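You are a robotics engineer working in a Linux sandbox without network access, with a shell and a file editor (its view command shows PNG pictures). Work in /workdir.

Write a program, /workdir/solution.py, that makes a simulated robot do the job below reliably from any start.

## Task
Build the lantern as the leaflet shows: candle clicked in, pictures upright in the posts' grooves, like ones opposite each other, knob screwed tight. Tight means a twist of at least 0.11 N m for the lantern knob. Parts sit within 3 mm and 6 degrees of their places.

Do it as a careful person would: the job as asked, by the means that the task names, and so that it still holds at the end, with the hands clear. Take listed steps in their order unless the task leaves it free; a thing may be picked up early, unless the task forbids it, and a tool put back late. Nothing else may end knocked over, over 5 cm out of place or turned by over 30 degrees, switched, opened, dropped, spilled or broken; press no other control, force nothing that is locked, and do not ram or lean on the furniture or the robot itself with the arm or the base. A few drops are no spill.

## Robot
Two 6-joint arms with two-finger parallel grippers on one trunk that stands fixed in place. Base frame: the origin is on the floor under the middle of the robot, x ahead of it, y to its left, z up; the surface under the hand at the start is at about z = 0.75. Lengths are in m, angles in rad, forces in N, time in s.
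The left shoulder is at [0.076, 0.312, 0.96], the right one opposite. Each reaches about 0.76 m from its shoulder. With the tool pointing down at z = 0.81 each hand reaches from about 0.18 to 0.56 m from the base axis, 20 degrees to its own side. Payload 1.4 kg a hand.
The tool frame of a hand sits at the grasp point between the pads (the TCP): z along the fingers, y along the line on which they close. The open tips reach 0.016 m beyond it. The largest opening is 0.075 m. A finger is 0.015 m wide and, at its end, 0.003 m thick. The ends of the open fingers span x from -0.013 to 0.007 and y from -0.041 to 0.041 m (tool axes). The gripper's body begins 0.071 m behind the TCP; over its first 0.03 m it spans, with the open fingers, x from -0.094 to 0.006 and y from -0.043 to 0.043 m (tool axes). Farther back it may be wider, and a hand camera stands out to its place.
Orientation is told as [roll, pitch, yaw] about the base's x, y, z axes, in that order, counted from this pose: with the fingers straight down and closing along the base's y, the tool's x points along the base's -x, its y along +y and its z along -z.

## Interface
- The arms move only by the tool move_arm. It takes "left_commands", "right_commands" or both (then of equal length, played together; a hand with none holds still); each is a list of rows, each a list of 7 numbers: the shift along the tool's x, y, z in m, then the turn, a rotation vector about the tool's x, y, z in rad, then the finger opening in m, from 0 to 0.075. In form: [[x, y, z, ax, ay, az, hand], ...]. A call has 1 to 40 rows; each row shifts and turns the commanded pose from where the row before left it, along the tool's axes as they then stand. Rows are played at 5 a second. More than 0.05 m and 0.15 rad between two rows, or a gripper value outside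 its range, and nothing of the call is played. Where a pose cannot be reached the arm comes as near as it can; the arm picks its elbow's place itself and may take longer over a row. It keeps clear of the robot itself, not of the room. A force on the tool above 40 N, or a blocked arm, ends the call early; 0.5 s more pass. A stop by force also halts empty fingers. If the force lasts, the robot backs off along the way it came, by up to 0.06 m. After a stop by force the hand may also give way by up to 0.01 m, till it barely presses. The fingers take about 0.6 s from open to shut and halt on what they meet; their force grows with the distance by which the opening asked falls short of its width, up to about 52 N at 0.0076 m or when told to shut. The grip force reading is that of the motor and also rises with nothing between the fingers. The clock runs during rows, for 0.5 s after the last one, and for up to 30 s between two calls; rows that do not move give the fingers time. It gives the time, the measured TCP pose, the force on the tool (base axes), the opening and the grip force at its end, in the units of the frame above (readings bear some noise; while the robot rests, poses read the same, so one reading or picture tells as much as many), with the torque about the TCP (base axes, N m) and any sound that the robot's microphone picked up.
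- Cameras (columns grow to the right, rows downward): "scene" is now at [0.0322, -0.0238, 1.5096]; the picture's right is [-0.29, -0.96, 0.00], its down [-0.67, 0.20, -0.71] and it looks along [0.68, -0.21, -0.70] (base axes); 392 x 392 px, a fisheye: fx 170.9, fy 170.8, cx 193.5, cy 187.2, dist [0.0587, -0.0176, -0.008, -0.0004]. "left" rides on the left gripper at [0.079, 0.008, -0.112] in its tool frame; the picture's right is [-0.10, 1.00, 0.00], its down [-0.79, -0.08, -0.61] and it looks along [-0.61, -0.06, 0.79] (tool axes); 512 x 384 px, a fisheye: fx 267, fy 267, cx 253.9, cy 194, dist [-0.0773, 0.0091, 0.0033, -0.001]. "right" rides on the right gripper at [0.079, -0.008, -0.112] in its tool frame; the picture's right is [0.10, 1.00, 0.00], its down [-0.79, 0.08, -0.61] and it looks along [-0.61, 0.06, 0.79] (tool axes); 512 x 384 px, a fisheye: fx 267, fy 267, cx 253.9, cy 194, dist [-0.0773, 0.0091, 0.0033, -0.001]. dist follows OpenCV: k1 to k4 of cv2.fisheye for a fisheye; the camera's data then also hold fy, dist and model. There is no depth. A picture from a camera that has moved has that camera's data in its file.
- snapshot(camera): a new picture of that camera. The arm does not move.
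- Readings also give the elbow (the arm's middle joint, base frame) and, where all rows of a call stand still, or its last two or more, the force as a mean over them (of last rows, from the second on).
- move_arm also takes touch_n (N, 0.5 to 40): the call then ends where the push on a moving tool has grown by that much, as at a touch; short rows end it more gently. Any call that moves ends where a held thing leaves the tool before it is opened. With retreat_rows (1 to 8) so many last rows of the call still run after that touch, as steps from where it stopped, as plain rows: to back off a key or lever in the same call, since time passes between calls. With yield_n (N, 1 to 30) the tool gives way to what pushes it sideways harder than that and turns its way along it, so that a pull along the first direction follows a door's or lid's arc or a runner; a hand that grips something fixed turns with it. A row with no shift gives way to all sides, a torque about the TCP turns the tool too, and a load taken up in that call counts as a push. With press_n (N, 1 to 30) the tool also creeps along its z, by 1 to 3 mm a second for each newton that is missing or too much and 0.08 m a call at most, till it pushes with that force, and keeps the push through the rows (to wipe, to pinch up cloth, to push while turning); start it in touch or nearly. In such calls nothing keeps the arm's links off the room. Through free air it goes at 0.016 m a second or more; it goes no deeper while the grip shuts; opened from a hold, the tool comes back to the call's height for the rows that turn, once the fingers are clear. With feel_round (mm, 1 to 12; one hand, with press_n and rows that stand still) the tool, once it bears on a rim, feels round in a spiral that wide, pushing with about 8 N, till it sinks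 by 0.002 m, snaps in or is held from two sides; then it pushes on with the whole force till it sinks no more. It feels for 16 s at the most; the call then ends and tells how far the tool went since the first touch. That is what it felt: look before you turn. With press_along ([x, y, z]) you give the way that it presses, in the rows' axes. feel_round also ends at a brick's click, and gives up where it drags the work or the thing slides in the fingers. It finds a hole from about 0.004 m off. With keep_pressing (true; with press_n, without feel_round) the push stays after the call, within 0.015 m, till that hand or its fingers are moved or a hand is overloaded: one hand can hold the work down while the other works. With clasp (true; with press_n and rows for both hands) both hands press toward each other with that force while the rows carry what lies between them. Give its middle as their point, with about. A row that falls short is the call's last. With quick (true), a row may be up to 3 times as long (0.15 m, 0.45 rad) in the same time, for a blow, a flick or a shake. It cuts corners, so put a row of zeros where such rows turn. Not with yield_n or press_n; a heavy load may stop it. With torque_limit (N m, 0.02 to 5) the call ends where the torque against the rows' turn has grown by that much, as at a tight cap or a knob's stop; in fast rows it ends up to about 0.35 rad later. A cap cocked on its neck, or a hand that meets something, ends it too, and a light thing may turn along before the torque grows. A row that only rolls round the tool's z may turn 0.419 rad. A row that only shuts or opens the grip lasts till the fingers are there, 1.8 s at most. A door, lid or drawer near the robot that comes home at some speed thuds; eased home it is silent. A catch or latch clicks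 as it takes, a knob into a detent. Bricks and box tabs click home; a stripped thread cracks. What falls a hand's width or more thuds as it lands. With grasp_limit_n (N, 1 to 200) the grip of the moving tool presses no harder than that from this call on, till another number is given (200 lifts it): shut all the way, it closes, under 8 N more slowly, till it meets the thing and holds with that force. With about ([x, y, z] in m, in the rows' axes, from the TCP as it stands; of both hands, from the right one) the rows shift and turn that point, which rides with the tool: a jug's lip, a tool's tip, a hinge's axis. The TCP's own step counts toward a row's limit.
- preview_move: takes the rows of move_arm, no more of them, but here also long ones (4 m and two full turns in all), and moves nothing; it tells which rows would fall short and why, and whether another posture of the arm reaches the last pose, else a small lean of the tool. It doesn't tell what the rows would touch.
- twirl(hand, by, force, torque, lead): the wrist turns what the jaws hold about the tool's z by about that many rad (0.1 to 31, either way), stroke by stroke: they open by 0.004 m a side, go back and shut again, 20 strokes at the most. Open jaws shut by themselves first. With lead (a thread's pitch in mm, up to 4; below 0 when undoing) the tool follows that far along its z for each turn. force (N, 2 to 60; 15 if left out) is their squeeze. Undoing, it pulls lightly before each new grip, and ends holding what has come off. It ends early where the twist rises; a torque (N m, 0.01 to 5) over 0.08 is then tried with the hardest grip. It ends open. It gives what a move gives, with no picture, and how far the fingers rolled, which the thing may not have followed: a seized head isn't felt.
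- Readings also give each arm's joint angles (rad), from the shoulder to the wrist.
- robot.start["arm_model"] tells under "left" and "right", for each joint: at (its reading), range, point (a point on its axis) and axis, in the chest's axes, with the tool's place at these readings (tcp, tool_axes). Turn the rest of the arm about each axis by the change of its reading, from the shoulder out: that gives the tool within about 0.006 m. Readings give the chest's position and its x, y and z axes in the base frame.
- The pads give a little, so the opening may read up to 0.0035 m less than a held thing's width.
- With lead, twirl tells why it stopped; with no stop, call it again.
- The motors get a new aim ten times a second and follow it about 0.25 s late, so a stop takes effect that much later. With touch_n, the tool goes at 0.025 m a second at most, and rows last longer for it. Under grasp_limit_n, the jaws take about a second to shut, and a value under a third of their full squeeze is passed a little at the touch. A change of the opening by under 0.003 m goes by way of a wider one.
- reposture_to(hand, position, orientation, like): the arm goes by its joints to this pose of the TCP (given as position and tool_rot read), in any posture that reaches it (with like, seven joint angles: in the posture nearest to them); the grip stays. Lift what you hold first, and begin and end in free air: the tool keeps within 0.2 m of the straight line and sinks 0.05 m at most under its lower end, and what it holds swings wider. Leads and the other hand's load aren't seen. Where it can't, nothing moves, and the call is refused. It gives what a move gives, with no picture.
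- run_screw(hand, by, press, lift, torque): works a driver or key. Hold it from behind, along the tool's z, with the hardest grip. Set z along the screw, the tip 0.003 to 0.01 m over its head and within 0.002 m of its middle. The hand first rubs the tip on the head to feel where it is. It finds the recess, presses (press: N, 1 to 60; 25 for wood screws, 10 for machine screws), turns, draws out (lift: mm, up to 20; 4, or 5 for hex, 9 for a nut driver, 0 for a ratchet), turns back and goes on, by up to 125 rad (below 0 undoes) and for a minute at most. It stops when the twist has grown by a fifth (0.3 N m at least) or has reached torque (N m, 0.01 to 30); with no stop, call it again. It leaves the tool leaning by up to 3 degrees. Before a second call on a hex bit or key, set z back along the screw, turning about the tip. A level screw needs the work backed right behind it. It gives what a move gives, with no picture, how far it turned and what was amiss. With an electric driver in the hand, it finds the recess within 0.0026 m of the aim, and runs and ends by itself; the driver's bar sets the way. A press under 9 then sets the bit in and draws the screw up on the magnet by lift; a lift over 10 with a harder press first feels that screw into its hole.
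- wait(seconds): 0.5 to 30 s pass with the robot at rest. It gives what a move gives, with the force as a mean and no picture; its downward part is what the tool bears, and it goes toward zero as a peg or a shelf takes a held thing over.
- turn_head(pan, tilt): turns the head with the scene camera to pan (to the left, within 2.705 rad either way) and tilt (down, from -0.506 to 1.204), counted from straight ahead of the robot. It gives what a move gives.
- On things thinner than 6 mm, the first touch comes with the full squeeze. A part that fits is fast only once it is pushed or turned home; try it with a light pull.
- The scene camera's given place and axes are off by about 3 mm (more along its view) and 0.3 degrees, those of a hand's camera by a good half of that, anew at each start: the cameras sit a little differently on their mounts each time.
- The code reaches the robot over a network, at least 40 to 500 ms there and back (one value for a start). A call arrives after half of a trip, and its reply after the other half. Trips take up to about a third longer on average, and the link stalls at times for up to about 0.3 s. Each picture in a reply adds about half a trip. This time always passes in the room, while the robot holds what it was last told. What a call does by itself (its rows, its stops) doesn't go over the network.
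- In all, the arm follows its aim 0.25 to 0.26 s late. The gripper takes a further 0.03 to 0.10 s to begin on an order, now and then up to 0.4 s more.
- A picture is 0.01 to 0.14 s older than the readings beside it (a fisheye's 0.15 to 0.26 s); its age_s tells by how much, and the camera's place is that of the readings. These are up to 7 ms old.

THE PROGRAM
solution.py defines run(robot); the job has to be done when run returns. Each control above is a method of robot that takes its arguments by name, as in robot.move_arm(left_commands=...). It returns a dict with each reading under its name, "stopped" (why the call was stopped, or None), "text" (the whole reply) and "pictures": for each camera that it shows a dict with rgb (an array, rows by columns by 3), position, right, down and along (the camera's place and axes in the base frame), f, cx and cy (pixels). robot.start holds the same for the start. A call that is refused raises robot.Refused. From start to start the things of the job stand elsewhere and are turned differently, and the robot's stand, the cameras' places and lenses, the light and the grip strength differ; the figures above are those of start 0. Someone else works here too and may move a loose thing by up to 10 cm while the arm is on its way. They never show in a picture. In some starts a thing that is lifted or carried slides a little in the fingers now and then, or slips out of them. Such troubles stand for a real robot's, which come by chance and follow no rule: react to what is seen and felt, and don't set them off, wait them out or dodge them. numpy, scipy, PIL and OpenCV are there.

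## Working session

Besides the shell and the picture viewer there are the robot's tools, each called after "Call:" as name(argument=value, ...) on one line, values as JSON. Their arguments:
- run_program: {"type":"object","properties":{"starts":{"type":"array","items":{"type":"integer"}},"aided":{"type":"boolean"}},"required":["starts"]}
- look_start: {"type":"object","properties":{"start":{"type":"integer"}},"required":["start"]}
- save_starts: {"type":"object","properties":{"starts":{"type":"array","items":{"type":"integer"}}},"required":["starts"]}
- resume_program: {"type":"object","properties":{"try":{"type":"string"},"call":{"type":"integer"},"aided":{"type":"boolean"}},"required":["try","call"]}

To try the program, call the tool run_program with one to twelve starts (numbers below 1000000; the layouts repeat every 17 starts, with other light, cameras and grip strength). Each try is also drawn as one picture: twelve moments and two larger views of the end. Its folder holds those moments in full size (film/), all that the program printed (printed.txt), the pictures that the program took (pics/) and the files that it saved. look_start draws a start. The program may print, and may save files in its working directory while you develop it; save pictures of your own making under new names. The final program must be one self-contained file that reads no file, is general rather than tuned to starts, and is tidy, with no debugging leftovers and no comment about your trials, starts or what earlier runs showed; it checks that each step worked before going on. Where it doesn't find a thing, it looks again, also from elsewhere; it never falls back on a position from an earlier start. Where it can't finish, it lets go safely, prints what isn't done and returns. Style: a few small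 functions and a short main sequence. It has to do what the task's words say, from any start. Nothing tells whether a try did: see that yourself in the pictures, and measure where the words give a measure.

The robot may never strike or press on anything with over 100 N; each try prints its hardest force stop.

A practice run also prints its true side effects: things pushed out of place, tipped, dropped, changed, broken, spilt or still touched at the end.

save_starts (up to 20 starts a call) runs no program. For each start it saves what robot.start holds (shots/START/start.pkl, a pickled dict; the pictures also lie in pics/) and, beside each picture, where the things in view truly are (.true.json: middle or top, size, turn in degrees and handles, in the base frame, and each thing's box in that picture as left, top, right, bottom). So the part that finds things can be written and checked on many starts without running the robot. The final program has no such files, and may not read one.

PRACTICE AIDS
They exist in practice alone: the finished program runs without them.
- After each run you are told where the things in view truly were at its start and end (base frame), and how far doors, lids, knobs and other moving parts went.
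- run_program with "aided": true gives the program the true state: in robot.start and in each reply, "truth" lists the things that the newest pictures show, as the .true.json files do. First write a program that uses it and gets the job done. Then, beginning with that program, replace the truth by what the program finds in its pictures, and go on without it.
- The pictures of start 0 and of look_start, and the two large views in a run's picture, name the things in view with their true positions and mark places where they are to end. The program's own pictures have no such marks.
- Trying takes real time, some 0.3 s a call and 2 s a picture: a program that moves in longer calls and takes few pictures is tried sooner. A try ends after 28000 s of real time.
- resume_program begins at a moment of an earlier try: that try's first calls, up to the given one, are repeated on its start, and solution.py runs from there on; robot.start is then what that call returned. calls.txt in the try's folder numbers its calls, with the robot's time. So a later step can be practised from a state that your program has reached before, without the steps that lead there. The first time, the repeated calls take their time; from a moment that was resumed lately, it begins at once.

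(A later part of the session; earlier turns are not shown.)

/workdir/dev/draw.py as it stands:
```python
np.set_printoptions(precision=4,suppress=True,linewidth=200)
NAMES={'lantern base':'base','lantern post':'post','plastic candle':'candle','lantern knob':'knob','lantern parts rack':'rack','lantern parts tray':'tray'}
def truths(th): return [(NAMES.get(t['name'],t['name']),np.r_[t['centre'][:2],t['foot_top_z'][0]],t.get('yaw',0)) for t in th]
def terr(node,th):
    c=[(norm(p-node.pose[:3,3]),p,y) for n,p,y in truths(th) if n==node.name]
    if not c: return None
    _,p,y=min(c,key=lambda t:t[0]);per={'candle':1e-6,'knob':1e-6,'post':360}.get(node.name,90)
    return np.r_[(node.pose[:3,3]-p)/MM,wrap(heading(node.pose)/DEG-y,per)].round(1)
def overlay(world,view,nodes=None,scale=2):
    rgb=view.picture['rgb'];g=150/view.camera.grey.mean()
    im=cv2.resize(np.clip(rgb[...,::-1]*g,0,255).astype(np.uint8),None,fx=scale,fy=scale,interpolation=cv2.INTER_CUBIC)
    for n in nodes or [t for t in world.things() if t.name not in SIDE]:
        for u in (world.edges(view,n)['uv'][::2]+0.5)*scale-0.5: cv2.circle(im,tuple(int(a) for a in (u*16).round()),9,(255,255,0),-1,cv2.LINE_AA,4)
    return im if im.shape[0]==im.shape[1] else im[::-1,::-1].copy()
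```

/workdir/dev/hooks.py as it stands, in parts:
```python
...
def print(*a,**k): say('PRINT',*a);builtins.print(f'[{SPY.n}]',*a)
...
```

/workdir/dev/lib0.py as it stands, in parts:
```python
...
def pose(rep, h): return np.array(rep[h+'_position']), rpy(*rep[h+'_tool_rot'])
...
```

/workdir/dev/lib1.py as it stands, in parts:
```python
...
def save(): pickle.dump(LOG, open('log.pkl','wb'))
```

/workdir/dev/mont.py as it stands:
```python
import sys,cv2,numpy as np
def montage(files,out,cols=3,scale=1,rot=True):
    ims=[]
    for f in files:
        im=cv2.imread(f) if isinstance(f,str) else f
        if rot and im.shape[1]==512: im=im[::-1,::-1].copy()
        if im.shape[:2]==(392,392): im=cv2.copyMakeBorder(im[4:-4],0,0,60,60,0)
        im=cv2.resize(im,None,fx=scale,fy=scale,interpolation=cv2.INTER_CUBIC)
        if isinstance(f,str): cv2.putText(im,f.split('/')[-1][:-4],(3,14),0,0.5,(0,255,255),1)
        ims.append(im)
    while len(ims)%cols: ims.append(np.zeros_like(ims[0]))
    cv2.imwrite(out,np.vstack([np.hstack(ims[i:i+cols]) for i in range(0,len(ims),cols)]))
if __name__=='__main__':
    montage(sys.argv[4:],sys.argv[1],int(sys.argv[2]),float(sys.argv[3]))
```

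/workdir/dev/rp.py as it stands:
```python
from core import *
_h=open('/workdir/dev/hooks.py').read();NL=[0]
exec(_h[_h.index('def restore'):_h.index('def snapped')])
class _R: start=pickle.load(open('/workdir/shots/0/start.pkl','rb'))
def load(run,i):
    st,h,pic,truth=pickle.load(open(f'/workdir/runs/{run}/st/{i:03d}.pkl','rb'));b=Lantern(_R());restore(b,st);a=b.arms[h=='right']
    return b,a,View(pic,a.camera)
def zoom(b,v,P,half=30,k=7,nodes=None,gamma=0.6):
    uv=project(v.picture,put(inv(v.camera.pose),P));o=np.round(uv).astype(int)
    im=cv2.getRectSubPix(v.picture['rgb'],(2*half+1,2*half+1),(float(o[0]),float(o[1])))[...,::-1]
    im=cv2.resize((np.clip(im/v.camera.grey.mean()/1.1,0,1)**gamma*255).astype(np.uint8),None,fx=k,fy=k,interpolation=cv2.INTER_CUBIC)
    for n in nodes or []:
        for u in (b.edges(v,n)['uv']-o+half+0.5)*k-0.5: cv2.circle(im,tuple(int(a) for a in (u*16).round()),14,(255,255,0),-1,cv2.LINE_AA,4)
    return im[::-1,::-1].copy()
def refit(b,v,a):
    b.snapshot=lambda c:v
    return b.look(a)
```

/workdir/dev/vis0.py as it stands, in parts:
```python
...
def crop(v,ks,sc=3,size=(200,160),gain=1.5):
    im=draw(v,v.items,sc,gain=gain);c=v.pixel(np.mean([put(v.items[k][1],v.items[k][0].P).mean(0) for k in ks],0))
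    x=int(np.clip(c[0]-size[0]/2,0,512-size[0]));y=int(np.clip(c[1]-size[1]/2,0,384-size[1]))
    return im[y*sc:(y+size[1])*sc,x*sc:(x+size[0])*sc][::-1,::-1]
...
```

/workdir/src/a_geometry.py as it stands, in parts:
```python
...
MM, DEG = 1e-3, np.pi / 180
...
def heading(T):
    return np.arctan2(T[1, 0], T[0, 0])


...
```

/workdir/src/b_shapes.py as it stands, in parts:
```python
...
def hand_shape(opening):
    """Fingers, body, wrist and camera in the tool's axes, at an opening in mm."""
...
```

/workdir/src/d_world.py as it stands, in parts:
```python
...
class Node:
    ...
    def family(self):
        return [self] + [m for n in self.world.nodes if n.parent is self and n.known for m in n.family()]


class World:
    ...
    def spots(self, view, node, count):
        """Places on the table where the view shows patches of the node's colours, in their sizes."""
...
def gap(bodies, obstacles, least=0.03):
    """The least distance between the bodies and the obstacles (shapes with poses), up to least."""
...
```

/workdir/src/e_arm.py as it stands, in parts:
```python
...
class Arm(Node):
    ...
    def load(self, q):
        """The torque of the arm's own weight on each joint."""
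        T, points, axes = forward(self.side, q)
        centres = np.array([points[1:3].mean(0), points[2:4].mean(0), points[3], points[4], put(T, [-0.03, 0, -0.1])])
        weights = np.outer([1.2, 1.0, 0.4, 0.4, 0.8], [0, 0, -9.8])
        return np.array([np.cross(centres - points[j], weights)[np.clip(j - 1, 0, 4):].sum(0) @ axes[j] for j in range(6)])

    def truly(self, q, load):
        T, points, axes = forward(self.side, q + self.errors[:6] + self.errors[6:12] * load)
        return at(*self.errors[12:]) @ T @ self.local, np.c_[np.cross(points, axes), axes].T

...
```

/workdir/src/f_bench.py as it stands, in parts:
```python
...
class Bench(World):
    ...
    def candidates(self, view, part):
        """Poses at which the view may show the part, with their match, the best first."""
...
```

```bash
cd /workdir; grep -l "left the tool" runs/*/log.txt runs/*/printed.txt runs/*/calls.txt 2>/dev/null; for r in runs/02*; do echo $r $(grep -c "TAKE" $r/log.txt 2>/dev/null) $(grep "took" $r/log.txt 2>/dev/null | sed 's/.*in hand//' | tr -d '[]' | awk '{printf "(%.0f %.0f %.0f°) ", $1,$3,$5}'); done; grep -B6 -A12 "left the tool" runs/021_start3/log.txt | cut -c1-260 | head -40
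```

```text
runs/021_start3/log.txt
runs/021_start3/printed.txt
runs/020_start0 0
runs/020_start1 0
runs/020_start2 0
runs/020_start3 0
runs/021_start0 0
runs/021_start1 1 (-0 -0 -0°)
runs/021_start2 2 (-1 0 -0°)
runs/021_start3 9 (-0 0 -0°) (1 -1 0°) (0 -0 -0°) (2 -2 -1°) (-2 -0 1°) (0 0 -0°) (0 1 -1°) (-0 1 0°) (-3 -0 2°)
runs/021_start4 9 (-0 -1 -1°) (0 -0 1°) (2 0 -1°) (2 0 -1°) (-0 -1 0°) (-2 1 1°) (-0 1 -0°) (-0 1 0°)
runs/021_start6 0
runs/021_start7 4 (-2 0 1°) (3 1 -6°) (1 -1 -1°)
runs/021_start8 13 (-3 -1 3°) (4 -1 -1°) (-2 1 1°) (-2 0 2°) (-1 0 0°) (-0 -0 0°) (-3 1 1°) (-0 3 -1°) (-2 -0 0°) (-1 -1 1°) (-1 -1 1°) (3 -2 -6°)
[42 103s] TAKE candle [0.497, 0.261, 0.751]
[44 110s] look 14 left pos1.04 rac0.72 fis0.72 fis0.66 blo0.83 blo0.78 can0.45
[46 113s] look 15 left pos1.08 rac0.73 fis0.72 fis0.67 blo0.62 blo0.77 can0.39
[53 124s] look 16 left pos1.11 pos1.04 rac0.74 fis0.75 blo0.68 blo0.88 can0.50
[53 124s] took candle left opening 0.0329 tilt 30 in hand [ 0.74 -1.72 -1.   -1.51  0.   -0.01]
[55 129s] look 17 right bas0.93 lar1.11 top0.00!
[56 132s]    STOP move_arm stopped in row 10 (left hand): the held thing left the tool; the commanded pose is now the measured one stopped in row 10 (left hand): the held thing left the tool; the commanded pose is now the measured one
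[57 133s] PRINT the left arm was stopped: stopped in row 10 (left hand): the held thing left the tool; the commanded pose is now the measured one
[59 135s] look 18 right bas0.94 lar1.08 top1.06
[61 142s] look 19 left bas0.84 top0.80 pos1.20 rac0.63 can0.33!
[62 142s] look 20 left bas0.79 top0.79 pos1.13 rac0.69 can0.44
[65 146s] look 21 right bas0.96 lar1.09 top1.07 can0.51
[66 146s] look 22 left bas0.93 top0.85 pos0.72 pos1.08 pos1.00 pos0.88 rac0.68 can0.43
[69 151s] look 23 right bas0.96 lar1.09 top1.07 can0.51
[70 151s] look 24 left bas0.92 top0.83 pos0.83 pos0.98 pos0.87 rac0.72 can0.42
[75 160s] look 25 right bas0.97 lar1.10 top1.07 can0.51
[76 160s] look 26 left bas0.92 top0.83 pos0.82 pos1.14 pos0.95 pos0.87 rac0.72 can0.47
[76 160s] aligned [1 1] 3 miss [-2.23 -0.68 -2.81 -0.06 -0.05 -0.05]
[78 166s]   pressed 3 [-1.9   3.89  3.91  0.62  0.37  0.1 ] [-0.1, -0.4, 2.4]
[79 168s]   START candle True [-1.46  3.76  4.43  0.52  0.32  0.16]
```

```bash
cd /workdir; for s in 0 1 2 6; do echo == $s; cut -c1-170 runs/021_start$s/log.txt | grep -v "^ *File\|^    \|Traceback" | sed -n 2,34p; done
```

```text
== 0
[6 15s] spot rack [0.547, 0.224]
[6 15s] spot base [0.571, 0.002]
[6 15s] spot top frame [0.444, -0.235]
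[6 15s] spot large roof [0.618, -0.198]
[6 15s] spot small roof [0.577, -0.332]
[6 15s] spot knob [0.48, -0.384]
[6 15s] spot candle [0.371, 0.18]
[6 15s] locate base True
[8 33s] look 1 left bas0.89 lar0.99 top0.94 pos0.72 pos0.93 pos0.60! rac0.39!
[10 38s] look 2 left bas0.92 lar1.02 top0.95 pos0.54! pos0.54! pos0.79 rac0.15!
[10 38s] locate rack True
[12 47s] look 3 left pos0.64 pos0.88 pos0.97 pos0.59! rac0.30! fis0.37! fis0.46 blo0.24! blo0.56 can0.78
[12 47s] spot rack False
[17 68s] look 4 left bas0.80
[17 68s] spot rack False
[19 71s] look 5 left bas0.78
[19 71s] spot rack False
[21 75s] look 6 left bas0.67
[21 75s] spot rack False
[23 79s] look 7 left bas0.71
[23 79s] spot rack False
[25 83s] look 8 left bas0.65
[25 83s] spot rack False
[28 98s] look 9 right bas0.79 lar1.11 sma0.00!
[28 98s] spot rack False
[30 101s] look 10 right bas0.79 lar1.00 sma1.01
[30 101s] spot rack False
[32 105s] look 11 right lar1.02 sma0.96
[32 105s] spot rack False
[34 112s] look 12 left can0.71
[34 112s] spot rack False
[36 116s] look 13 left bas0.65 can0.88
[36 116s] spot rack False
== 1
[6 18s] spot rack [0.409, 0.231]
[6 18s] spot base [0.356, -0.029]
[6 18s] spot top frame [0.32, -0.254]
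[6 18s] spot large roof [0.479, -0.221]
[6 18s] spot small roof [0.48, -0.372]
[6 18s] spot knob [0.264, -0.363]
[6 18s] spot candle [0.239, 0.187]
[6 18s] locate base True
[8 34s] look 1 right bas0.93 lar1.06 pos0.00! rac0.64 can0.74
[10 44s] look 2 left bas0.83 pos0.83 pos0.79 pos0.84 pos1.05 rac0.69 fis0.84 fis0.88 blo0.92 blo0.66
[10 44s] locate rack True
[12 51s] look 3 left bas0.85 pos0.64 pos0.94 pos0.91 rac0.65 fis0.71 fis0.80 blo0.50 blo0.53
[14 54s] look 4 left bas0.82 pos0.66 pos0.98 pos0.77 pos0.87 rac0.61 fis0.83 fis1.00 blo0.68 blo0.79 can1.08
[16 58s] look 5 left bas0.84 pos0.74 pos1.03 pos1.02 pos0.73 rac0.73 fis0.69 fis0.79 blo0.61
[18 61s] look 6 left pos0.79 pos1.01 pos1.01 pos0.70 rac0.67 fis0.63 fis0.72 blo0.55 blo0.56 can0.78
[18 61s] rack [-90, 91, -4, 176] ['blos', 'fish', 'fish', 'blos']
[18 61s] locate top frame True
[20 65s] look 7 right bas0.88 lar1.08 top0.88 sma1.05 kno0.78
[20 65s] STEP place_base
[20 65s] TAKE base [0.356, -0.029, 0.751]
[22 71s] look 8 right bas0.88 lar1.03 pos1.06 pos0.93 can0.74
[24 73s] look 9 right bas0.91 lar1.01 rac0.68 can0.76
[28 79s] look 10 right bas0.83 lar0.99 pos1.16 rac0.76 can0.76
[28 79s] took base right opening 0.0409 tilt 18 in hand [-0.38 -0.73 -0.34  0.46 -0.32 -0.39]
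[30 82s] look 11 right bas0.41! pos0.00! rac0.70 can0.75
[31 82s] look 12 right bas0.44! rac0.69 can0.68
[31 82s] PRINT the base does not show in the fingers
[33 85s] look 13 right bas0.45! rac0.70 can0.75
[34 85s] look 14 right bas0.48! rac0.70 can0.75
[34 85s] PRINT the base does not show in the fingers
<run_path>.Failed: the base is not in its place

[34 85s] PRINT end, real 121 cpu 20
== 2
[6 12s] spot rack [0.443, 0.085]
[6 12s] spot base [0.344, -0.155]
[6 12s] spot top frame [0.37, -0.398]
[6 12s] spot large roof [0.528, -0.37]
[6 12s] spot small roof [0.528, -0.52]
[6 12s] spot knob [0.269, -0.34]
[6 12s] spot candle [0.646, 0.004]
[6 12s] locate base True
[8 26s] look 1 right bas1.02 lar1.08 top0.99 pos1.01 rac0.57 blo0.63
[11 37s] look 2 left bas0.92 pos0.72 pos0.71 pos0.82 pos0.97 rac0.59 fis0.76 fis0.80 blo0.86 blo0.59
[11 37s] locate rack True
[13 41s] look 3 left pos0.62 pos0.99 pos0.95 pos0.74 rac0.73 fis0.74 fis0.78 blo0.58 blo0.72
[15 44s] look 4 left bas0.87 pos0.65 pos0.92 pos0.92 pos0.92 rac0.68 fis0.85 fis0.94 blo0.61 blo0.75
[17 50s] look 5 left bas0.84 pos0.71 pos0.96 pos0.96 pos0.64 rac0.65 fis0.66 fis0.78 blo0.64 can0.41
[19 54s] look 6 left pos0.65 pos0.96 pos0.97 pos0.68 rac0.67 fis0.73 fis0.81 blo0.63 blo0.63
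[19 54s] rack [176, 89, -2, 173] ['blos', 'fish', 'fish', 'blos']
[19 54s] locate small roof True
[21 59s] look 7 right lar1.14 sma0.98
[21 59s] locate knob True
[23 65s] look 8 right bas0.92 lar0.91 top0.83 kno0.72
[23 65s] STEP place_base
[23 65s] TAKE base [0.346, -0.157, 0.75]
[26 77s] look 9 left bas0.86 top0.82 pos1.01 pos0.95 pos0.90 pos0.96 rac0.52 kno0.88
[28 79s] look 10 left bas0.83 top0.86 pos0.98 pos0.84 pos0.95 rac0.53 kno0.86
[36 92s] look 11 left bas0.83 top0.85 pos1.01 pos0.82 pos0.93 rac0.53 kno0.87
[36 92s] took base left opening 0.0408 tilt 27 in hand [-1.    2.15  0.18 -0.21 -0.5  -0.25]
[38 95s] look 12 left bas0.79 pos0.54!
[43 104s] release [ 0.    0.    0.78  0.51  0.28 -0.  ] [0.1, 1.2, 4.7]
[47 108s] look 13 left bas0.86 pos0.65 pos0.87 pos0.89
[47 108s] STEP insert_candle
[47 108s] TAKE candle [0.653, -0.0, 0.753]
[47 108s] PRINT no grip takes the candle to its place
[47 108s] locate candle True
== 6
[6 13s] spot rack [0.506, 0.141]
[6 13s] spot base [0.602, -0.087]
[6 13s] spot top frame [0.412, -0.293]
[6 13s] spot large roof [0.575, -0.3]
[6 13s] spot small roof [0.577, -0.449]
[6 13s] spot knob [0.389, -0.445]
[6 13s] spot candle [0.409, -0.147]
[6 13s] locate base True
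[8 29s] look 1 right bas1.02 lar1.14 pos1.33 pos1.09 pos1.08 rac0.61 fis0.66 fis0.77 blo0.64
[10 38s] look 2 left bas0.87 pos0.86 pos0.98 pos0.92 pos0.67 rac0.75 fis0.85 blo0.60 can0.71
[10 38s] locate rack True
[13 48s] look 3 left pos0.69 pos1.03 pos1.05 pos0.67 rac0.76 fis0.73 fis0.75 blo0.58 blo0.56
[15 51s] look 4 left pos0.69 pos0.94 pos0.92 pos0.99 rac0.62 fis0.92 fis0.89 blo0.71 blo0.58
[17 56s] look 5 left pos0.82 pos1.02 pos0.96 pos0.65 rac0.73 fis0.78 fis0.79 blo0.59
[19 59s] look 6 left pos0.74 pos1.03 pos0.95 pos0.63 rac0.70 fis0.80 fis0.77 blo0.68 blo0.61
[19 59s] rack [-92, 89, -5, 173] ['blos', 'fish', 'fish', 'blos']
[19 59s] locate top frame True
[21 66s] look 7 right lar1.07 top0.41! sma1.06 kno0.88 can0.65
[21 66s] spot top frame False
[26 85s] look 8 right lar1.05 sma1.03 kno0.87 can0.66
[26 85s] spot top frame False
[28 91s] look 9 right 
[28 91s] spot top frame False
[30 97s] look 10 left pos1.05 pos0.88 rac0.70 fis0.74 blo0.71
[30 97s] spot top frame False
[32 100s] look 11 left bas0.86 pos1.06 pos0.95 pos0.98 pos0.99 rac0.64 fis0.90 blo0.62 can0.76
[32 100s] spot top frame False
[35 113s] look 12 right bas0.94 lar1.07 pos1.01 pos1.03 rac0.59 fis0.85 blo0.72
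[35 113s] spot top frame False
[37 117s] look 13 right bas0.87 lar1.25 sma1.06
[37 117s] spot top frame False
[39 120s] look 14 right lar1.04 sma1.05
[39 120s] spot top frame False
```

```bash
cd /workdir; python3 dev/mont.py dev/a.png 2 0.7 runs/021_start0/ov/001.jpg runs/021_start0/ov/003.jpg runs/021_start6/ov/007.jpg runs/021_start1/ov/011.jpg; cat dev/core.py | head -20; python3 - <<'E'
import pickle,json,glob
for s in (0,6):
    d=json.load(open(glob.glob(f'/workdir/shots/{s}/pics/*scene.true.json')[0]))
    for t in (d if isinstance(d,list) else d['things']): print(s,{k:v for k,v in t.items() if k in('name','centre','yaw','size','middle','top')})
E
```

```text
import os;os.environ['OMP_NUM_THREADS']=os.environ['OPENBLAS_NUM_THREADS']='1'
import cv2;cv2.setNumThreads(1)
import pickle,glob,time,sys
for _f in sorted(glob.glob('/workdir/src/[a-z]_*.py')): exec(compile(open(_f).read(),_f,'exec'))
exec(compile(open('/workdir/dev/draw.py').read(),'draw.py','exec'))
0 {'name': 'lantern base', 'centre': [0.566, -0.003, 0.765], 'size': [0.132, 0.132, 0.03], 'yaw': 171.0}
0 {'name': 'lantern post', 'centre': [0.445, 0.135, 0.819], 'size': [0.016, 0.016, 0.123], 'yaw': -90.0}
0 {'name': 'lantern post', 'centre': [0.497, 0.135, 0.819], 'size': [0.016, 0.016, 0.123], 'yaw': 90.0}
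0 {'name': 'lantern post', 'centre': [0.549, 0.135, 0.819], 'size': [0.016, 0.016, 0.123], 'yaw': 0.0}
0 {'name': 'lantern post', 'centre': [0.601, 0.135, 0.819], 'size': [0.016, 0.016, 0.123], 'yaw': -180.0}
0 {'name': 'blossom panel', 'centre': [0.443, 0.26, 0.806], 'size': [0.083, 0.003, 0.1], 'yaw': -90.0}
0 {'name': 'fish panel', 'centre': [0.495, 0.26, 0.806], 'size': [0.083, 0.003, 0.1], 'yaw': -90.0}
0 {'name': 'blossom panel', 'centre': [0.599, 0.26, 0.806], 'size': [0.083, 0.003, 0.1], 'yaw': -90.0}
0 {'name': 'fish panel', 'centre': [0.547, 0.26, 0.806], 'size': [0.083, 0.003, 0.1], 'yaw': -90.0}
0 {'name': 'top frame', 'centre': [0.439, -0.24, 0.798], 'size': [0.116, 0.116, 0.089], 'yaw': -3.0}
0 {'name': 'large roof', 'centre': [0.611, -0.202, 0.772], 'size': [0.146, 0.146, 0.036], 'yaw': -94.0}
0 {'name': 'small roof', 'centre': [0.57, -0.335, 0.769], 'size': [0.094, 0.094, 0.03], 'yaw': -93.0}
0 {'name': 'plastic candle', 'centre': [0.365, 0.174, 0.776], 'size': [0.034, 0.034, 0.052], 'yaw': -104.0}
0 {'name': 'lantern knob', 'centre': [0.476, -0.388, 0.773], 'size': [0.028, 0.028, 0.038], 'yaw': 86.0}
0 {'name': 'lantern parts tray', 'centre': [0.533, -0.257, 0.755], 'size': [0.3, 0.32, 0.011], 'yaw': -94.0}
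0 {'name': 'lantern parts rack', 'centre': [0.545, 0.22, 0.76], 'size': [0.23, 0.28, 0.02], 'yaw': -90.0}
6 {'name': 'lantern base', 'centre': [0.6, -0.096, 0.765], 'size': [0.132, 0.132, 0.03], 'yaw': -167.0}
6 {'name': 'lantern post', 'centre': [0.402, 0.054, 0.819], 'size': [0.016, 0.016, 0.123], 'yaw': -93.0}
6 {'name': 'lantern post', 'centre': [0.454, 0.052, 0.819], 'size': [0.016, 0.016, 0.123], 'yaw': 87.0}
6 {'name': 'lantern post', 'centre': [0.505, 0.049, 0.819], 'size': [0.016, 0.016, 0.123], 'yaw': -3.0}
6 {'name': 'lantern post', 'centre': [0.557, 0.047, 0.819], 'size': [0.016, 0.016, 0.123], 'yaw': 177.0}
6 {'name': 'blossom panel', 'centre': [0.406, 0.179, 0.806], 'size': [0.083, 0.003, 0.1], 'yaw': -93.0}
6 {'name': 'fish panel', 'centre': [0.458, 0.177, 0.806], 'size': [0.083, 0.003, 0.1], 'yaw': -93.0}
6 {'name': 'blossom panel', 'centre': [0.562, 0.172, 0.806], 'size': [0.083, 0.003, 0.1], 'yaw': -93.0}
6 {'name': 'fish panel', 'centre': [0.51, 0.174, 0.806], 'size': [0.083, 0.003, 0.1], 'yaw': -93.0}
6 {'name': 'top frame', 'centre': [0.409, -0.303, 0.798], 'size': [0.116, 0.116, 0.089], 'yaw': -89.0}
6 {'name': 'large roof', 'centre': [0.57, -0.308, 0.772], 'size': [0.146, 0.146, 0.036], 'yaw': -89.0}
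6 {'name': 'small roof', 'centre': [0.573, -0.458, 0.769], 'size': [0.094, 0.094, 0.03], 'yaw': -89.0}
6 {'name': 'plastic candle', 'centre': [0.405, -0.154, 0.776], 'size': [0.034, 0.034, 0.052], 'yaw': -17.0}
6 {'name': 'lantern knob', 'centre': [0.386, -0.455, 0.773], 'size': [0.028, 0.028, 0.038], 'yaw': 26.0}
6 {'name': 'lantern parts tray', 'centre': [0.497, -0.369, 0.755], 'size': [0.3, 0.32, 0.011], 'yaw': -89.0}
6 {'name': 'lantern parts rack', 'centre': [0.506, 0.134, 0.76], 'size': [0.23, 0.28, 0.02], 'yaw': -93.0}
```

View /workdir/dev/a.png

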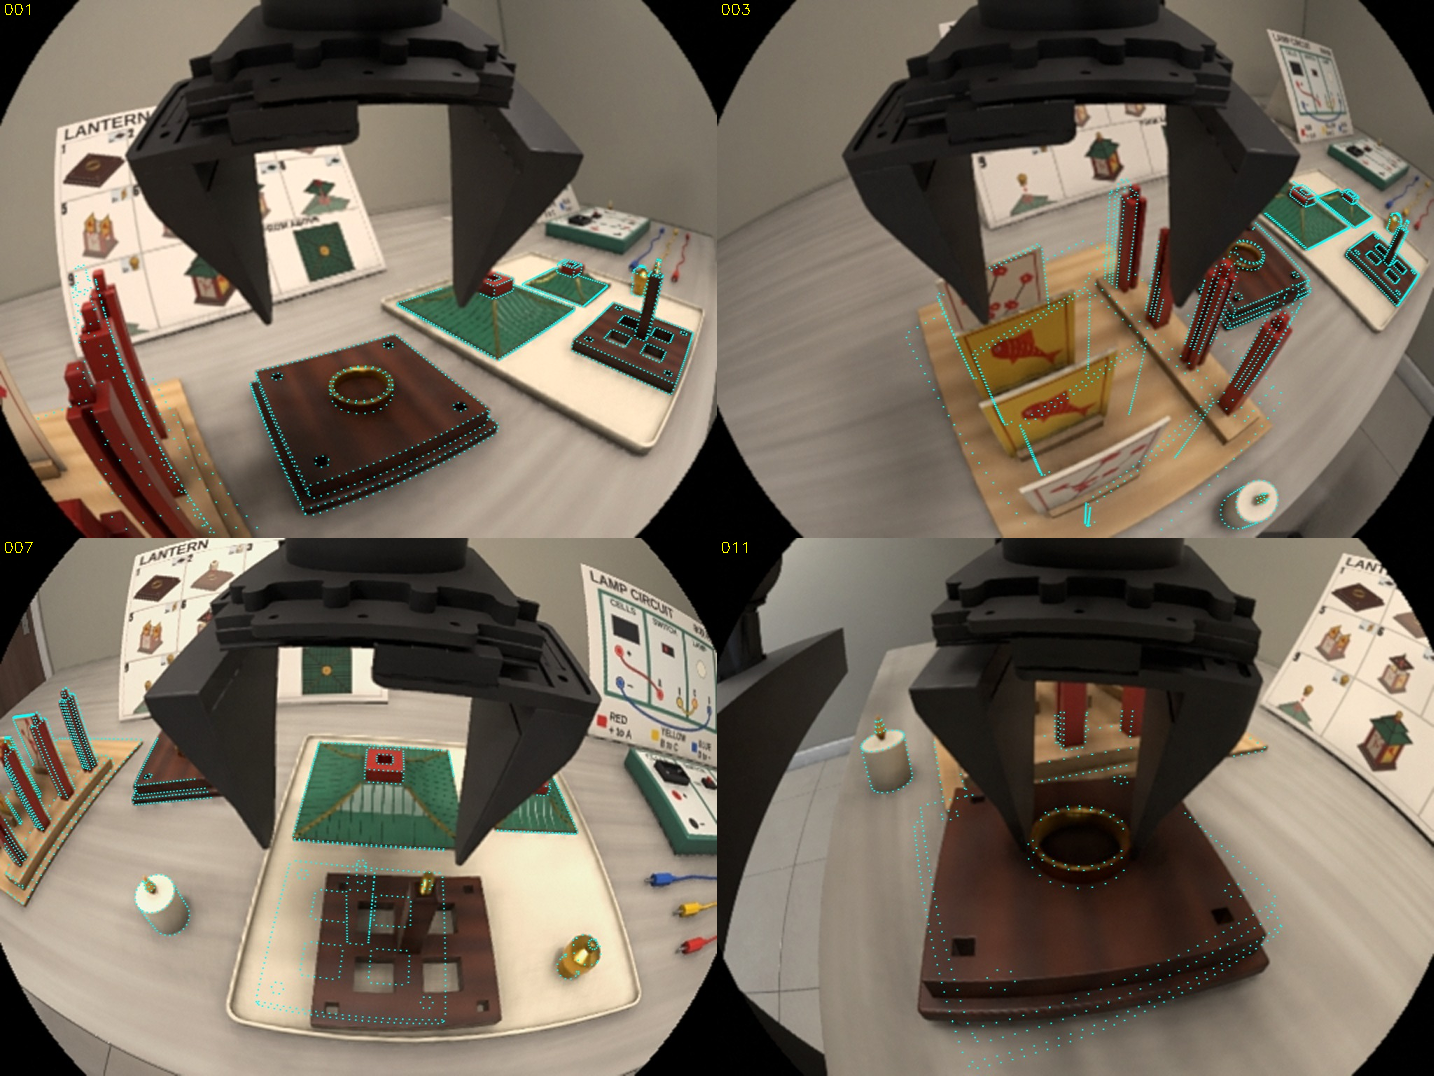

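```bash
cd /workdir; cat > dev/z1.py <<'E'
from rp import *
for run,i,name in (('021_start6',7,'frame'),('021_start0',3,'rack'),('021_start0',1,'rack')):
    b,a,v=load(run,i);refit(b,v,a);p=getattr(b,name);print(run,p.pose[:3,3],heading(p.pose)/DEG)
    p.known=p.sighted=False
    t=time.time();print(b.spots(v,p,4))
    for s,T in b.candidates(v,p): print(round(s,2),T[:3,3],heading(T)/DEG)
    print(time.time()-t)
E
python3 dev/z1.py
```

```text
021_start6 [ 0.4117 -0.293   0.752 ] 0.6244520332175811
[[ 0.15  -0.7  ]
 [ 0.15  -0.695]
 [ 0.15  -0.69 ]
 [ 0.15  -0.685]]
0.17450761795043945
021_start0 [0.5454 0.2244 0.7545] 10.256860763982122
[[ 0.15  -0.7  ]
 [ 0.15  -0.695]
 [ 0.15  -0.69 ]
 [ 0.15  -0.685]]
0.4830513000488281
021_start0 [0.5517 0.2248 0.7514] 0.4494699790527474
[[ 0.15  -0.7  ]
 [ 0.15  -0.695]
 [ 0.15  -0.69 ]
 [ 0.15  -0.685]]
0.5344855785369873
```

```bash
cd /workdir; head -12 runs/021_start0/calls.txt | cut -c1-250; python3 - <<'E'
import pickle,numpy as np
np.set_printoptions(precision=2,suppress=True,linewidth=200)
for l in pickle.load(open('/workdir/runs/021_start0/log.pkl','rb'))[:5]: print(l[0],l[1],l[2],l[3],l[6])
E
python3 - <<'E'
from PIL import Image
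im=Image.open('/workdir/runs/021_start0/film.png');im.crop((0,0,1280,200)).resize((1920,300)).save('/workdir/dev/a.png')
E
```

```text
1 0.9 s reposture_to
2 5.1 s move_arm
3 6.1 s reposture_to
4 13.9 s move_arm
5 15.3 s turn_head
6 15.6 s snapshot
7 32.9 s move_arm
8 33.1 s snapshot
9 38.1 s move_arm
10 38.3 s snapshot
11 47.0 s move_arm
12 47.3 s snapshot
2 left [-1.08 -0.04  1.74  1.09  1.54 -0.06] [-1.09 -0.02  1.75  1.11  1.54 -0.08] [-0.1, 0.9, -2.0]
4 right [-1.08 -0.04  1.76  1.09  1.54 -0.09] [-1.07 -0.03  1.77  1.1   1.55 -0.07] [1.8, -2.8, 1.6]
7 left [0.54 0.73 1.34 0.54 1.58 0.01] [0.53 0.71 1.34 0.55 1.57 0.  ] [0.2, -0.6, 1.1]
9 left [0.55 1.13 0.58 1.13 1.6  0.03] [0.54 1.11 0.59 1.12 1.59 0.02] [-6.1, 4.7, 0.2]
11 left [ 0.13  0.7   1.08  1.24  1.52 -0.27] [ 0.13  0.69  1.09  1.25  1.54 -0.27] [-5.3, -0.1, -1.6]
```

```bash
cd /workdir; cat > dev/z2.py <<'E'
from rp import *
b,a,v=load('021_start0',1);b2,a2,v2=load('021_start0',12);a2=b2.arms[0]
print(a2.errors[:6]/DEG,a2.errors[12:]/MM)
q0=np.array([-1.09,-0.02,1.75,1.11,1.54,-0.08]);q1=a.q
for q in np.linspace(q0,q1,21)[10:]:
    T=a.truly(q,a.load(q))[0];U=a2.truly(q,a.load(q))[0]
    ob=[(t.shape,t.pose) for t in b.rack.family()]
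    print(T[:3,3],(U-T)[:3,3]/MM,gap([(hand_shape(75),T)],ob,0.1)/MM,gap([(hand_shape(75),U)],ob,0.1)/MM)
E
python3 dev/z2.py
```

```text
[-0.7412 -0.5711 -1.2163 -2.5138 -0.6649 -0.3637] [-3.4136  2.4659  0.9057]
[0.4609 0.4132 0.9464] [ 9.2824 10.1531 11.5727] 71.40412088265676 85.13948591186002
[0.4799 0.3826 0.9395] [ 9.8981  9.2548 11.7819] 59.400880573642596 63.045374450503466
[0.4964 0.3496 0.9322] [10.4513  8.3035 11.9874] 48.834652251923664 51.953406260510384
[0.5099 0.3144 0.9247] [10.9372  7.3034 12.1892] 38.454927132976835 51.89683822211343
[0.5204 0.2774 0.917 ] [11.3511  6.2589 12.3873] 35.25439063856953 53.35312439845005
[0.5275 0.2388 0.9089] [11.6886  5.1753 12.5819] 34.22843766698899 38.75663975764303
[0.531  0.199  0.9006] [11.9456  4.0579 12.773 ] 15.359819473278357 19.757346267638876
[0.5309 0.1583 0.8921] [12.1185  2.9129 12.9606] 11.460704669369486 11.846923954556283
[0.5269 0.117  0.8833] [12.204   1.7466 13.1449] 1.9325156210946715 7.636016889517469
[0.519  0.0757 0.8743] [12.1996  0.5657 13.3259] 12.885870599176716 12.751184607195203
[0.5072 0.0345 0.865 ] [12.103  -0.6225 13.5036] 29.425658790853966 36.64584155930019
```

```bash
cd /workdir; cut -c1-170 runs/021_start2/log.txt | sed -n 34,50p; python3 dev/mont.py dev/a.png 2 0.7 runs/021_start2/ov/005.jpg runs/021_start2/ov/014.jpg runs/021_start3/ov/014.jpg runs/021_start3/ov/022.jpg
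```

```text
[47 108s] locate candle True
[49 117s] look 14 right pos0.97 pos1.00 pos1.12 rac0.67 fis0.82 fis0.76 blo0.88 blo0.68 can0.26!
[49 117s] spot candle False
[55 143s] look 15 right lar1.08 pos1.26 pos1.01 pos1.07 rac0.56 fis0.69 fis0.67 blo0.67
[55 143s] spot candle False
[57 150s] look 16 right 
[57 150s] spot candle False
[59 157s] look 17 left bas0.76 pos0.95 pos0.99 rac0.70 blo0.66
[59 157s] spot candle False
[61 162s] look 18 left rac0.74 fis0.76 blo0.78
[61 162s] spot candle False
[63 167s] look 19 left pos0.86 pos0.96 pos1.01 rac0.70 fis0.74 fis0.66 blo0.75 blo0.68
[63 167s] spot candle False
[65 175s] look 20 right lar1.08 pos1.05 pos0.99 pos1.06 rac0.56 fis0.91 fis0.70 blo0.74
[65 175s] spot candle False
[67 178s] look 21 right lar1.09 sma1.05 pos1.14
[67 178s] spot candle False
```

View /workdir/dev/a.png

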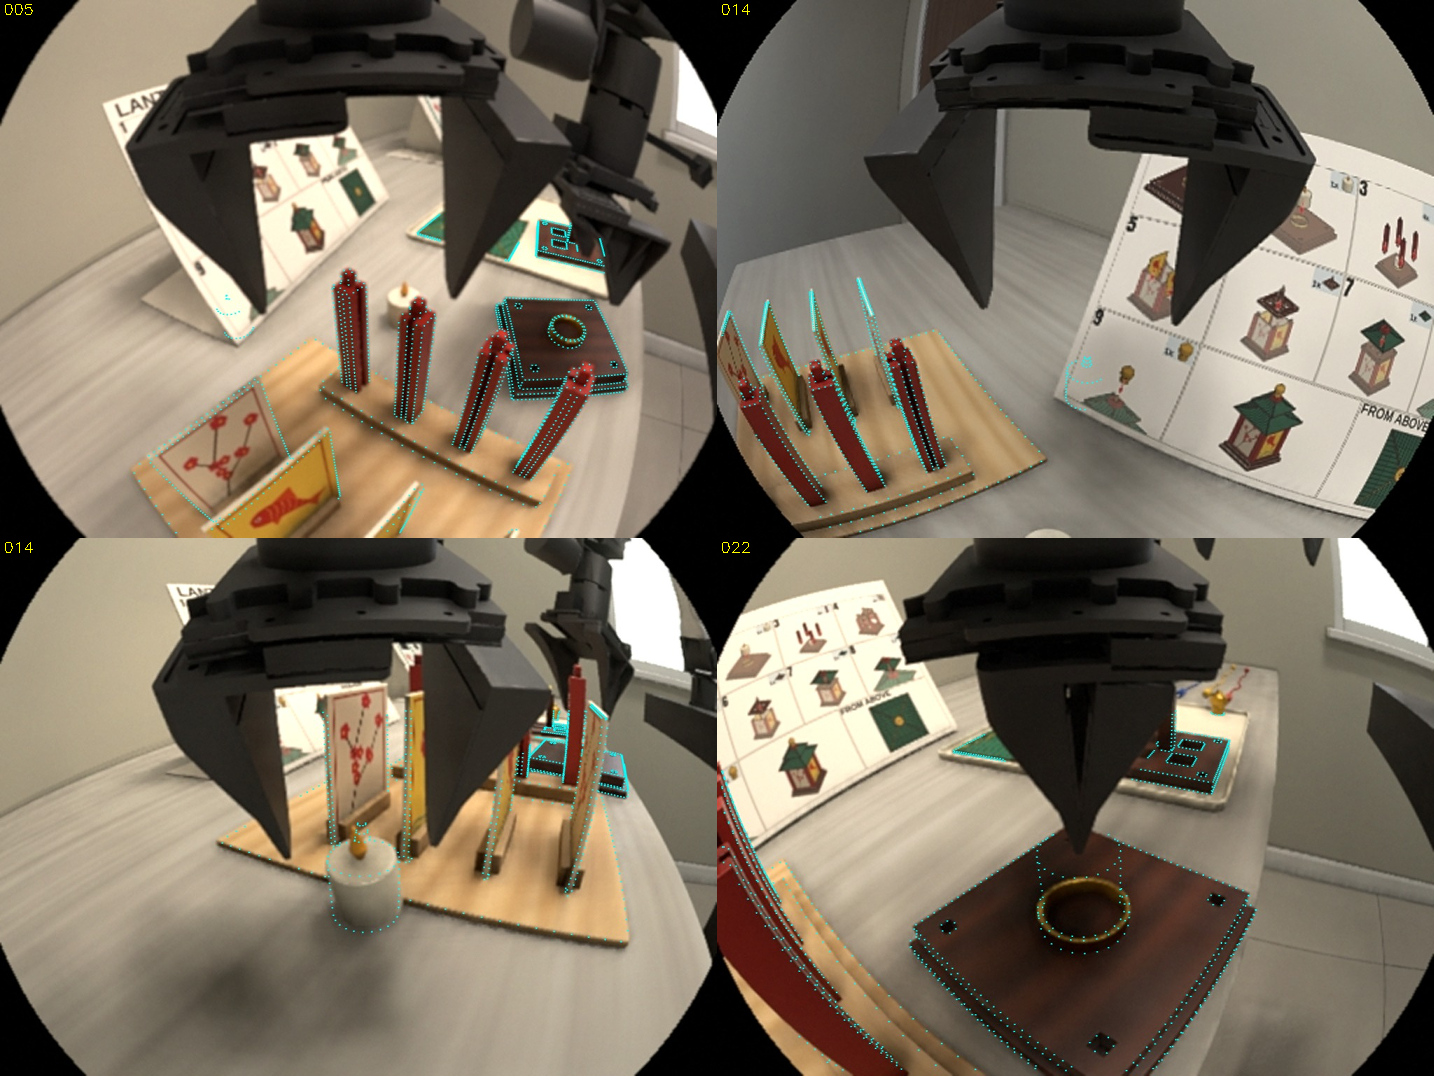

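```bash
cd /workdir; grep -E "^\[(489|49[0-9]) " runs/021_start8/log.txt | cut -c1-190; echo; grep -B9 -A3 "does not sit" runs/021_start4/log.txt | cut -c1-190 | head -14; echo; grep -B8 -A1 "does not sit" runs/021_start7/log.txt | cut -c1-190 | head -12; echo; grep -A200 "TAKE fish" runs/021_start3/log.txt | grep -m1 -B3 -A12 aligned | cut -c1-190
```

```text
[489 906s] look 143 left bas0.92 top0.81 pos0.81 pos0.85 pos0.71 pos0.83 blo0.74 blo0.73 can0.90
[489 906s] aligned [1 1] 14.5 miss [-0.99  0.47 -0.92  0.22  0.35 -0.03]
[491 913s]   pressed 3 [12.47  2.54 77.93 -0.56 -2.41 -0.03] [2.5, -3.2, -0.5]
[492 914s]   START blossom panel True [14.99  0.51 73.07 -0.91 -2.77  0.02]
[494 920s]   pressed 1 [ 4.54  5.61  1.11  1.46 -0.22 -0.21] [0.0, -1.4, 1.7]
[494 920s] release [ 4.54  5.61  1.11  1.46 -0.22 -0.21] [0.0, -1.4, 1.7]
[498 924s] look 144 left bas0.69 top0.81 pos0.75 pos0.89 pos0.84 pos0.62 rac0.47! fis0.67 fis0.80 blo0.72 blo0.59 can0.19!
[499 924s] look 145 right bas0.76 pos0.91 pos1.00 pos1.00 blo0.77 blo0.55
[499 924s] INSERTED blossom panel [ 0.36  0.87  1.07 -1.08  0.43 -3.07]
[499 924s] TAKE fish panel [0.499, 0.272, 0.754]

[301 578s] look 95 right lar1.24 pos0.79 blo0.89 kno0.96
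[302 578s] look 96 left bas0.00! lar1.18 pos0.91 pos0.99 pos0.81 rac0.86 fis0.78 blo0.91 blo0.78 can0.87
[302 578s] aligned [-1 -1] 14.5 miss [ 0.35 -0.05 -0.75 -0.33  0.05 -0.31]
[304 586s]   pressed 3 [ 8.1  -9.61 88.35 -1.42 -2.29 -0.17] [1.1, -0.8, 1.1]
[305 586s]   START blossom panel True [ 7.21 -9.99 88.84 -1.32 -2.29  0.01]
[307 593s]   pressed 1 [ 4.77 -2.    4.88  0.28 -0.75  0.07] [-0.6, 0.6, 4.1]
[307 593s] release [ 4.77 -2.    4.88  0.28 -0.75  0.07] [-0.6, 0.6, 4.1]
[311 597s] look 97 left bas0.93 lar1.13 pos0.94 pos0.75 pos0.90 pos0.86 rac0.74 fis0.82 blo0.72 blo0.91 can0.85
[312 597s] look 98 right lar1.24 pos0.42! blo0.96 kno0.93
[312 597s] PRINT the blossom panel does not sit in its place
[312 597s] TAKE blossom panel [0.446, 0.002, 0.776]
[315 613s] look 99 right bas0.80 lar1.08 pos0.88 pos0.69 pos0.94 pos0.86 rac0.63 fis0.70 fis0.87 blo0.69 blo0.82 can0.82
[317 616s] look 100 right bas0.80 lar1.05 pos0.89 pos0.67 pos0.95 pos0.87 rac0.64 fis0.59 fis0.87 blo0.68 blo0.85 can0.82

[146 312s] aligned [ 1 -1] 3 miss [ 0.55 -0.69 -0.7   0.22  0.04 -0.04]
[148 319s]   pressed 3 [ 1.36 -1.44  9.22  0.25  0.3  -0.04] [-0.5, 2.2, 1.2]
[149 326s]   pressed 17 [ 7.74 -2.55  2.44  0.05 -0.74  2.31] [-3.8, 5.7, -1.6]
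[150 327s]   START post True [ 6.99 -1.43  2.92  0.17 -0.72  2.24]
[152 330s]   pressed 1 [ 6.12  0.45 -0.9   0.2  -1.01 -0.23] [0.2, -1.2, 4.8]
[152 330s] release [ 6.12  0.45 -0.9   0.2  -1.01 -0.23] [0.2, -1.2, 4.8]
[156 335s] look 48 left bas0.63 lar0.91 top0.82 pos0.93 pos0.89 pos0.90 pos0.95 blo0.50 can0.41
[157 335s] look 49 right top0.83 sma1.23 pos0.92
[157 335s] PRINT the post does not sit in its place
[157 335s] TAKE post [0.362, -0.091, 0.763]

[344 665s] look 108 left pos0.93 pos0.96 pos0.96 fis0.66 blo0.76 blo0.74 can0.54
[349 674s] look 109 right fis0.94
[350 674s] look 110 left pos0.93 pos0.95 pos0.96 fis0.65 blo0.75 blo0.71 can0.55
[350 674s] aligned [-1 -1] 14.5 miss [-1.22  2.04  5.26 -0.27  0.36 -0.11]
[352 682s]   pressed 3 [ -2.54  -7.49 100.53  -0.89   0.89  -0.03] [2.4, -2.4, 8.1]
[353 690s]   pressed 17 [ -0.27 -21.52  99.49  -3.47   0.41   2.08] [2.1, -2.5, 5.2]
[354 691s]   START fish panel False [ -1.38 -21.43 100.24  -3.47   0.64   2.08]
[356 692s] look 111 left pos0.92 pos0.98 fis0.75 blo0.86 blo0.72 can0.53
[362 703s] look 112 right fis0.97
[363 703s] look 113 left pos0.93 pos0.96 pos0.94 fis0.68 blo0.80 blo0.74 can0.47
[368 713s] look 114 right fis0.92
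[369 713s] look 115 left pos0.93 pos0.96 pos0.95 fis0.66 blo0.80 blo0.74 can0.53
[371 716s] look 116 right fis0.95
[372 716s] look 117 left pos0.92 pos0.95 pos0.96 fis0.66 blo0.75 blo0.74 can0.51
[372 716s] aligned [-1 -1] 14.5 miss [-0.58  1.94 -0.78  0.06  0.12  0.09]
[374 724s]   pressed 3 [ -1.2   -5.34 100.27  -0.68   0.43   0.02] [1.6, -1.3, 9.6]
```

```bash
cd /workdir; python3 dev/mont.py dev/a.png 2 0.7 runs/021_start8/ov/144.jpg runs/021_start4/ov/097.jpg runs/021_start7/ov/048.jpg runs/021_start7/ov/049.jpg runs/021_start3/ov/116.jpg runs/021_start3/ov/117.jpg
```

```text
(no output)
```

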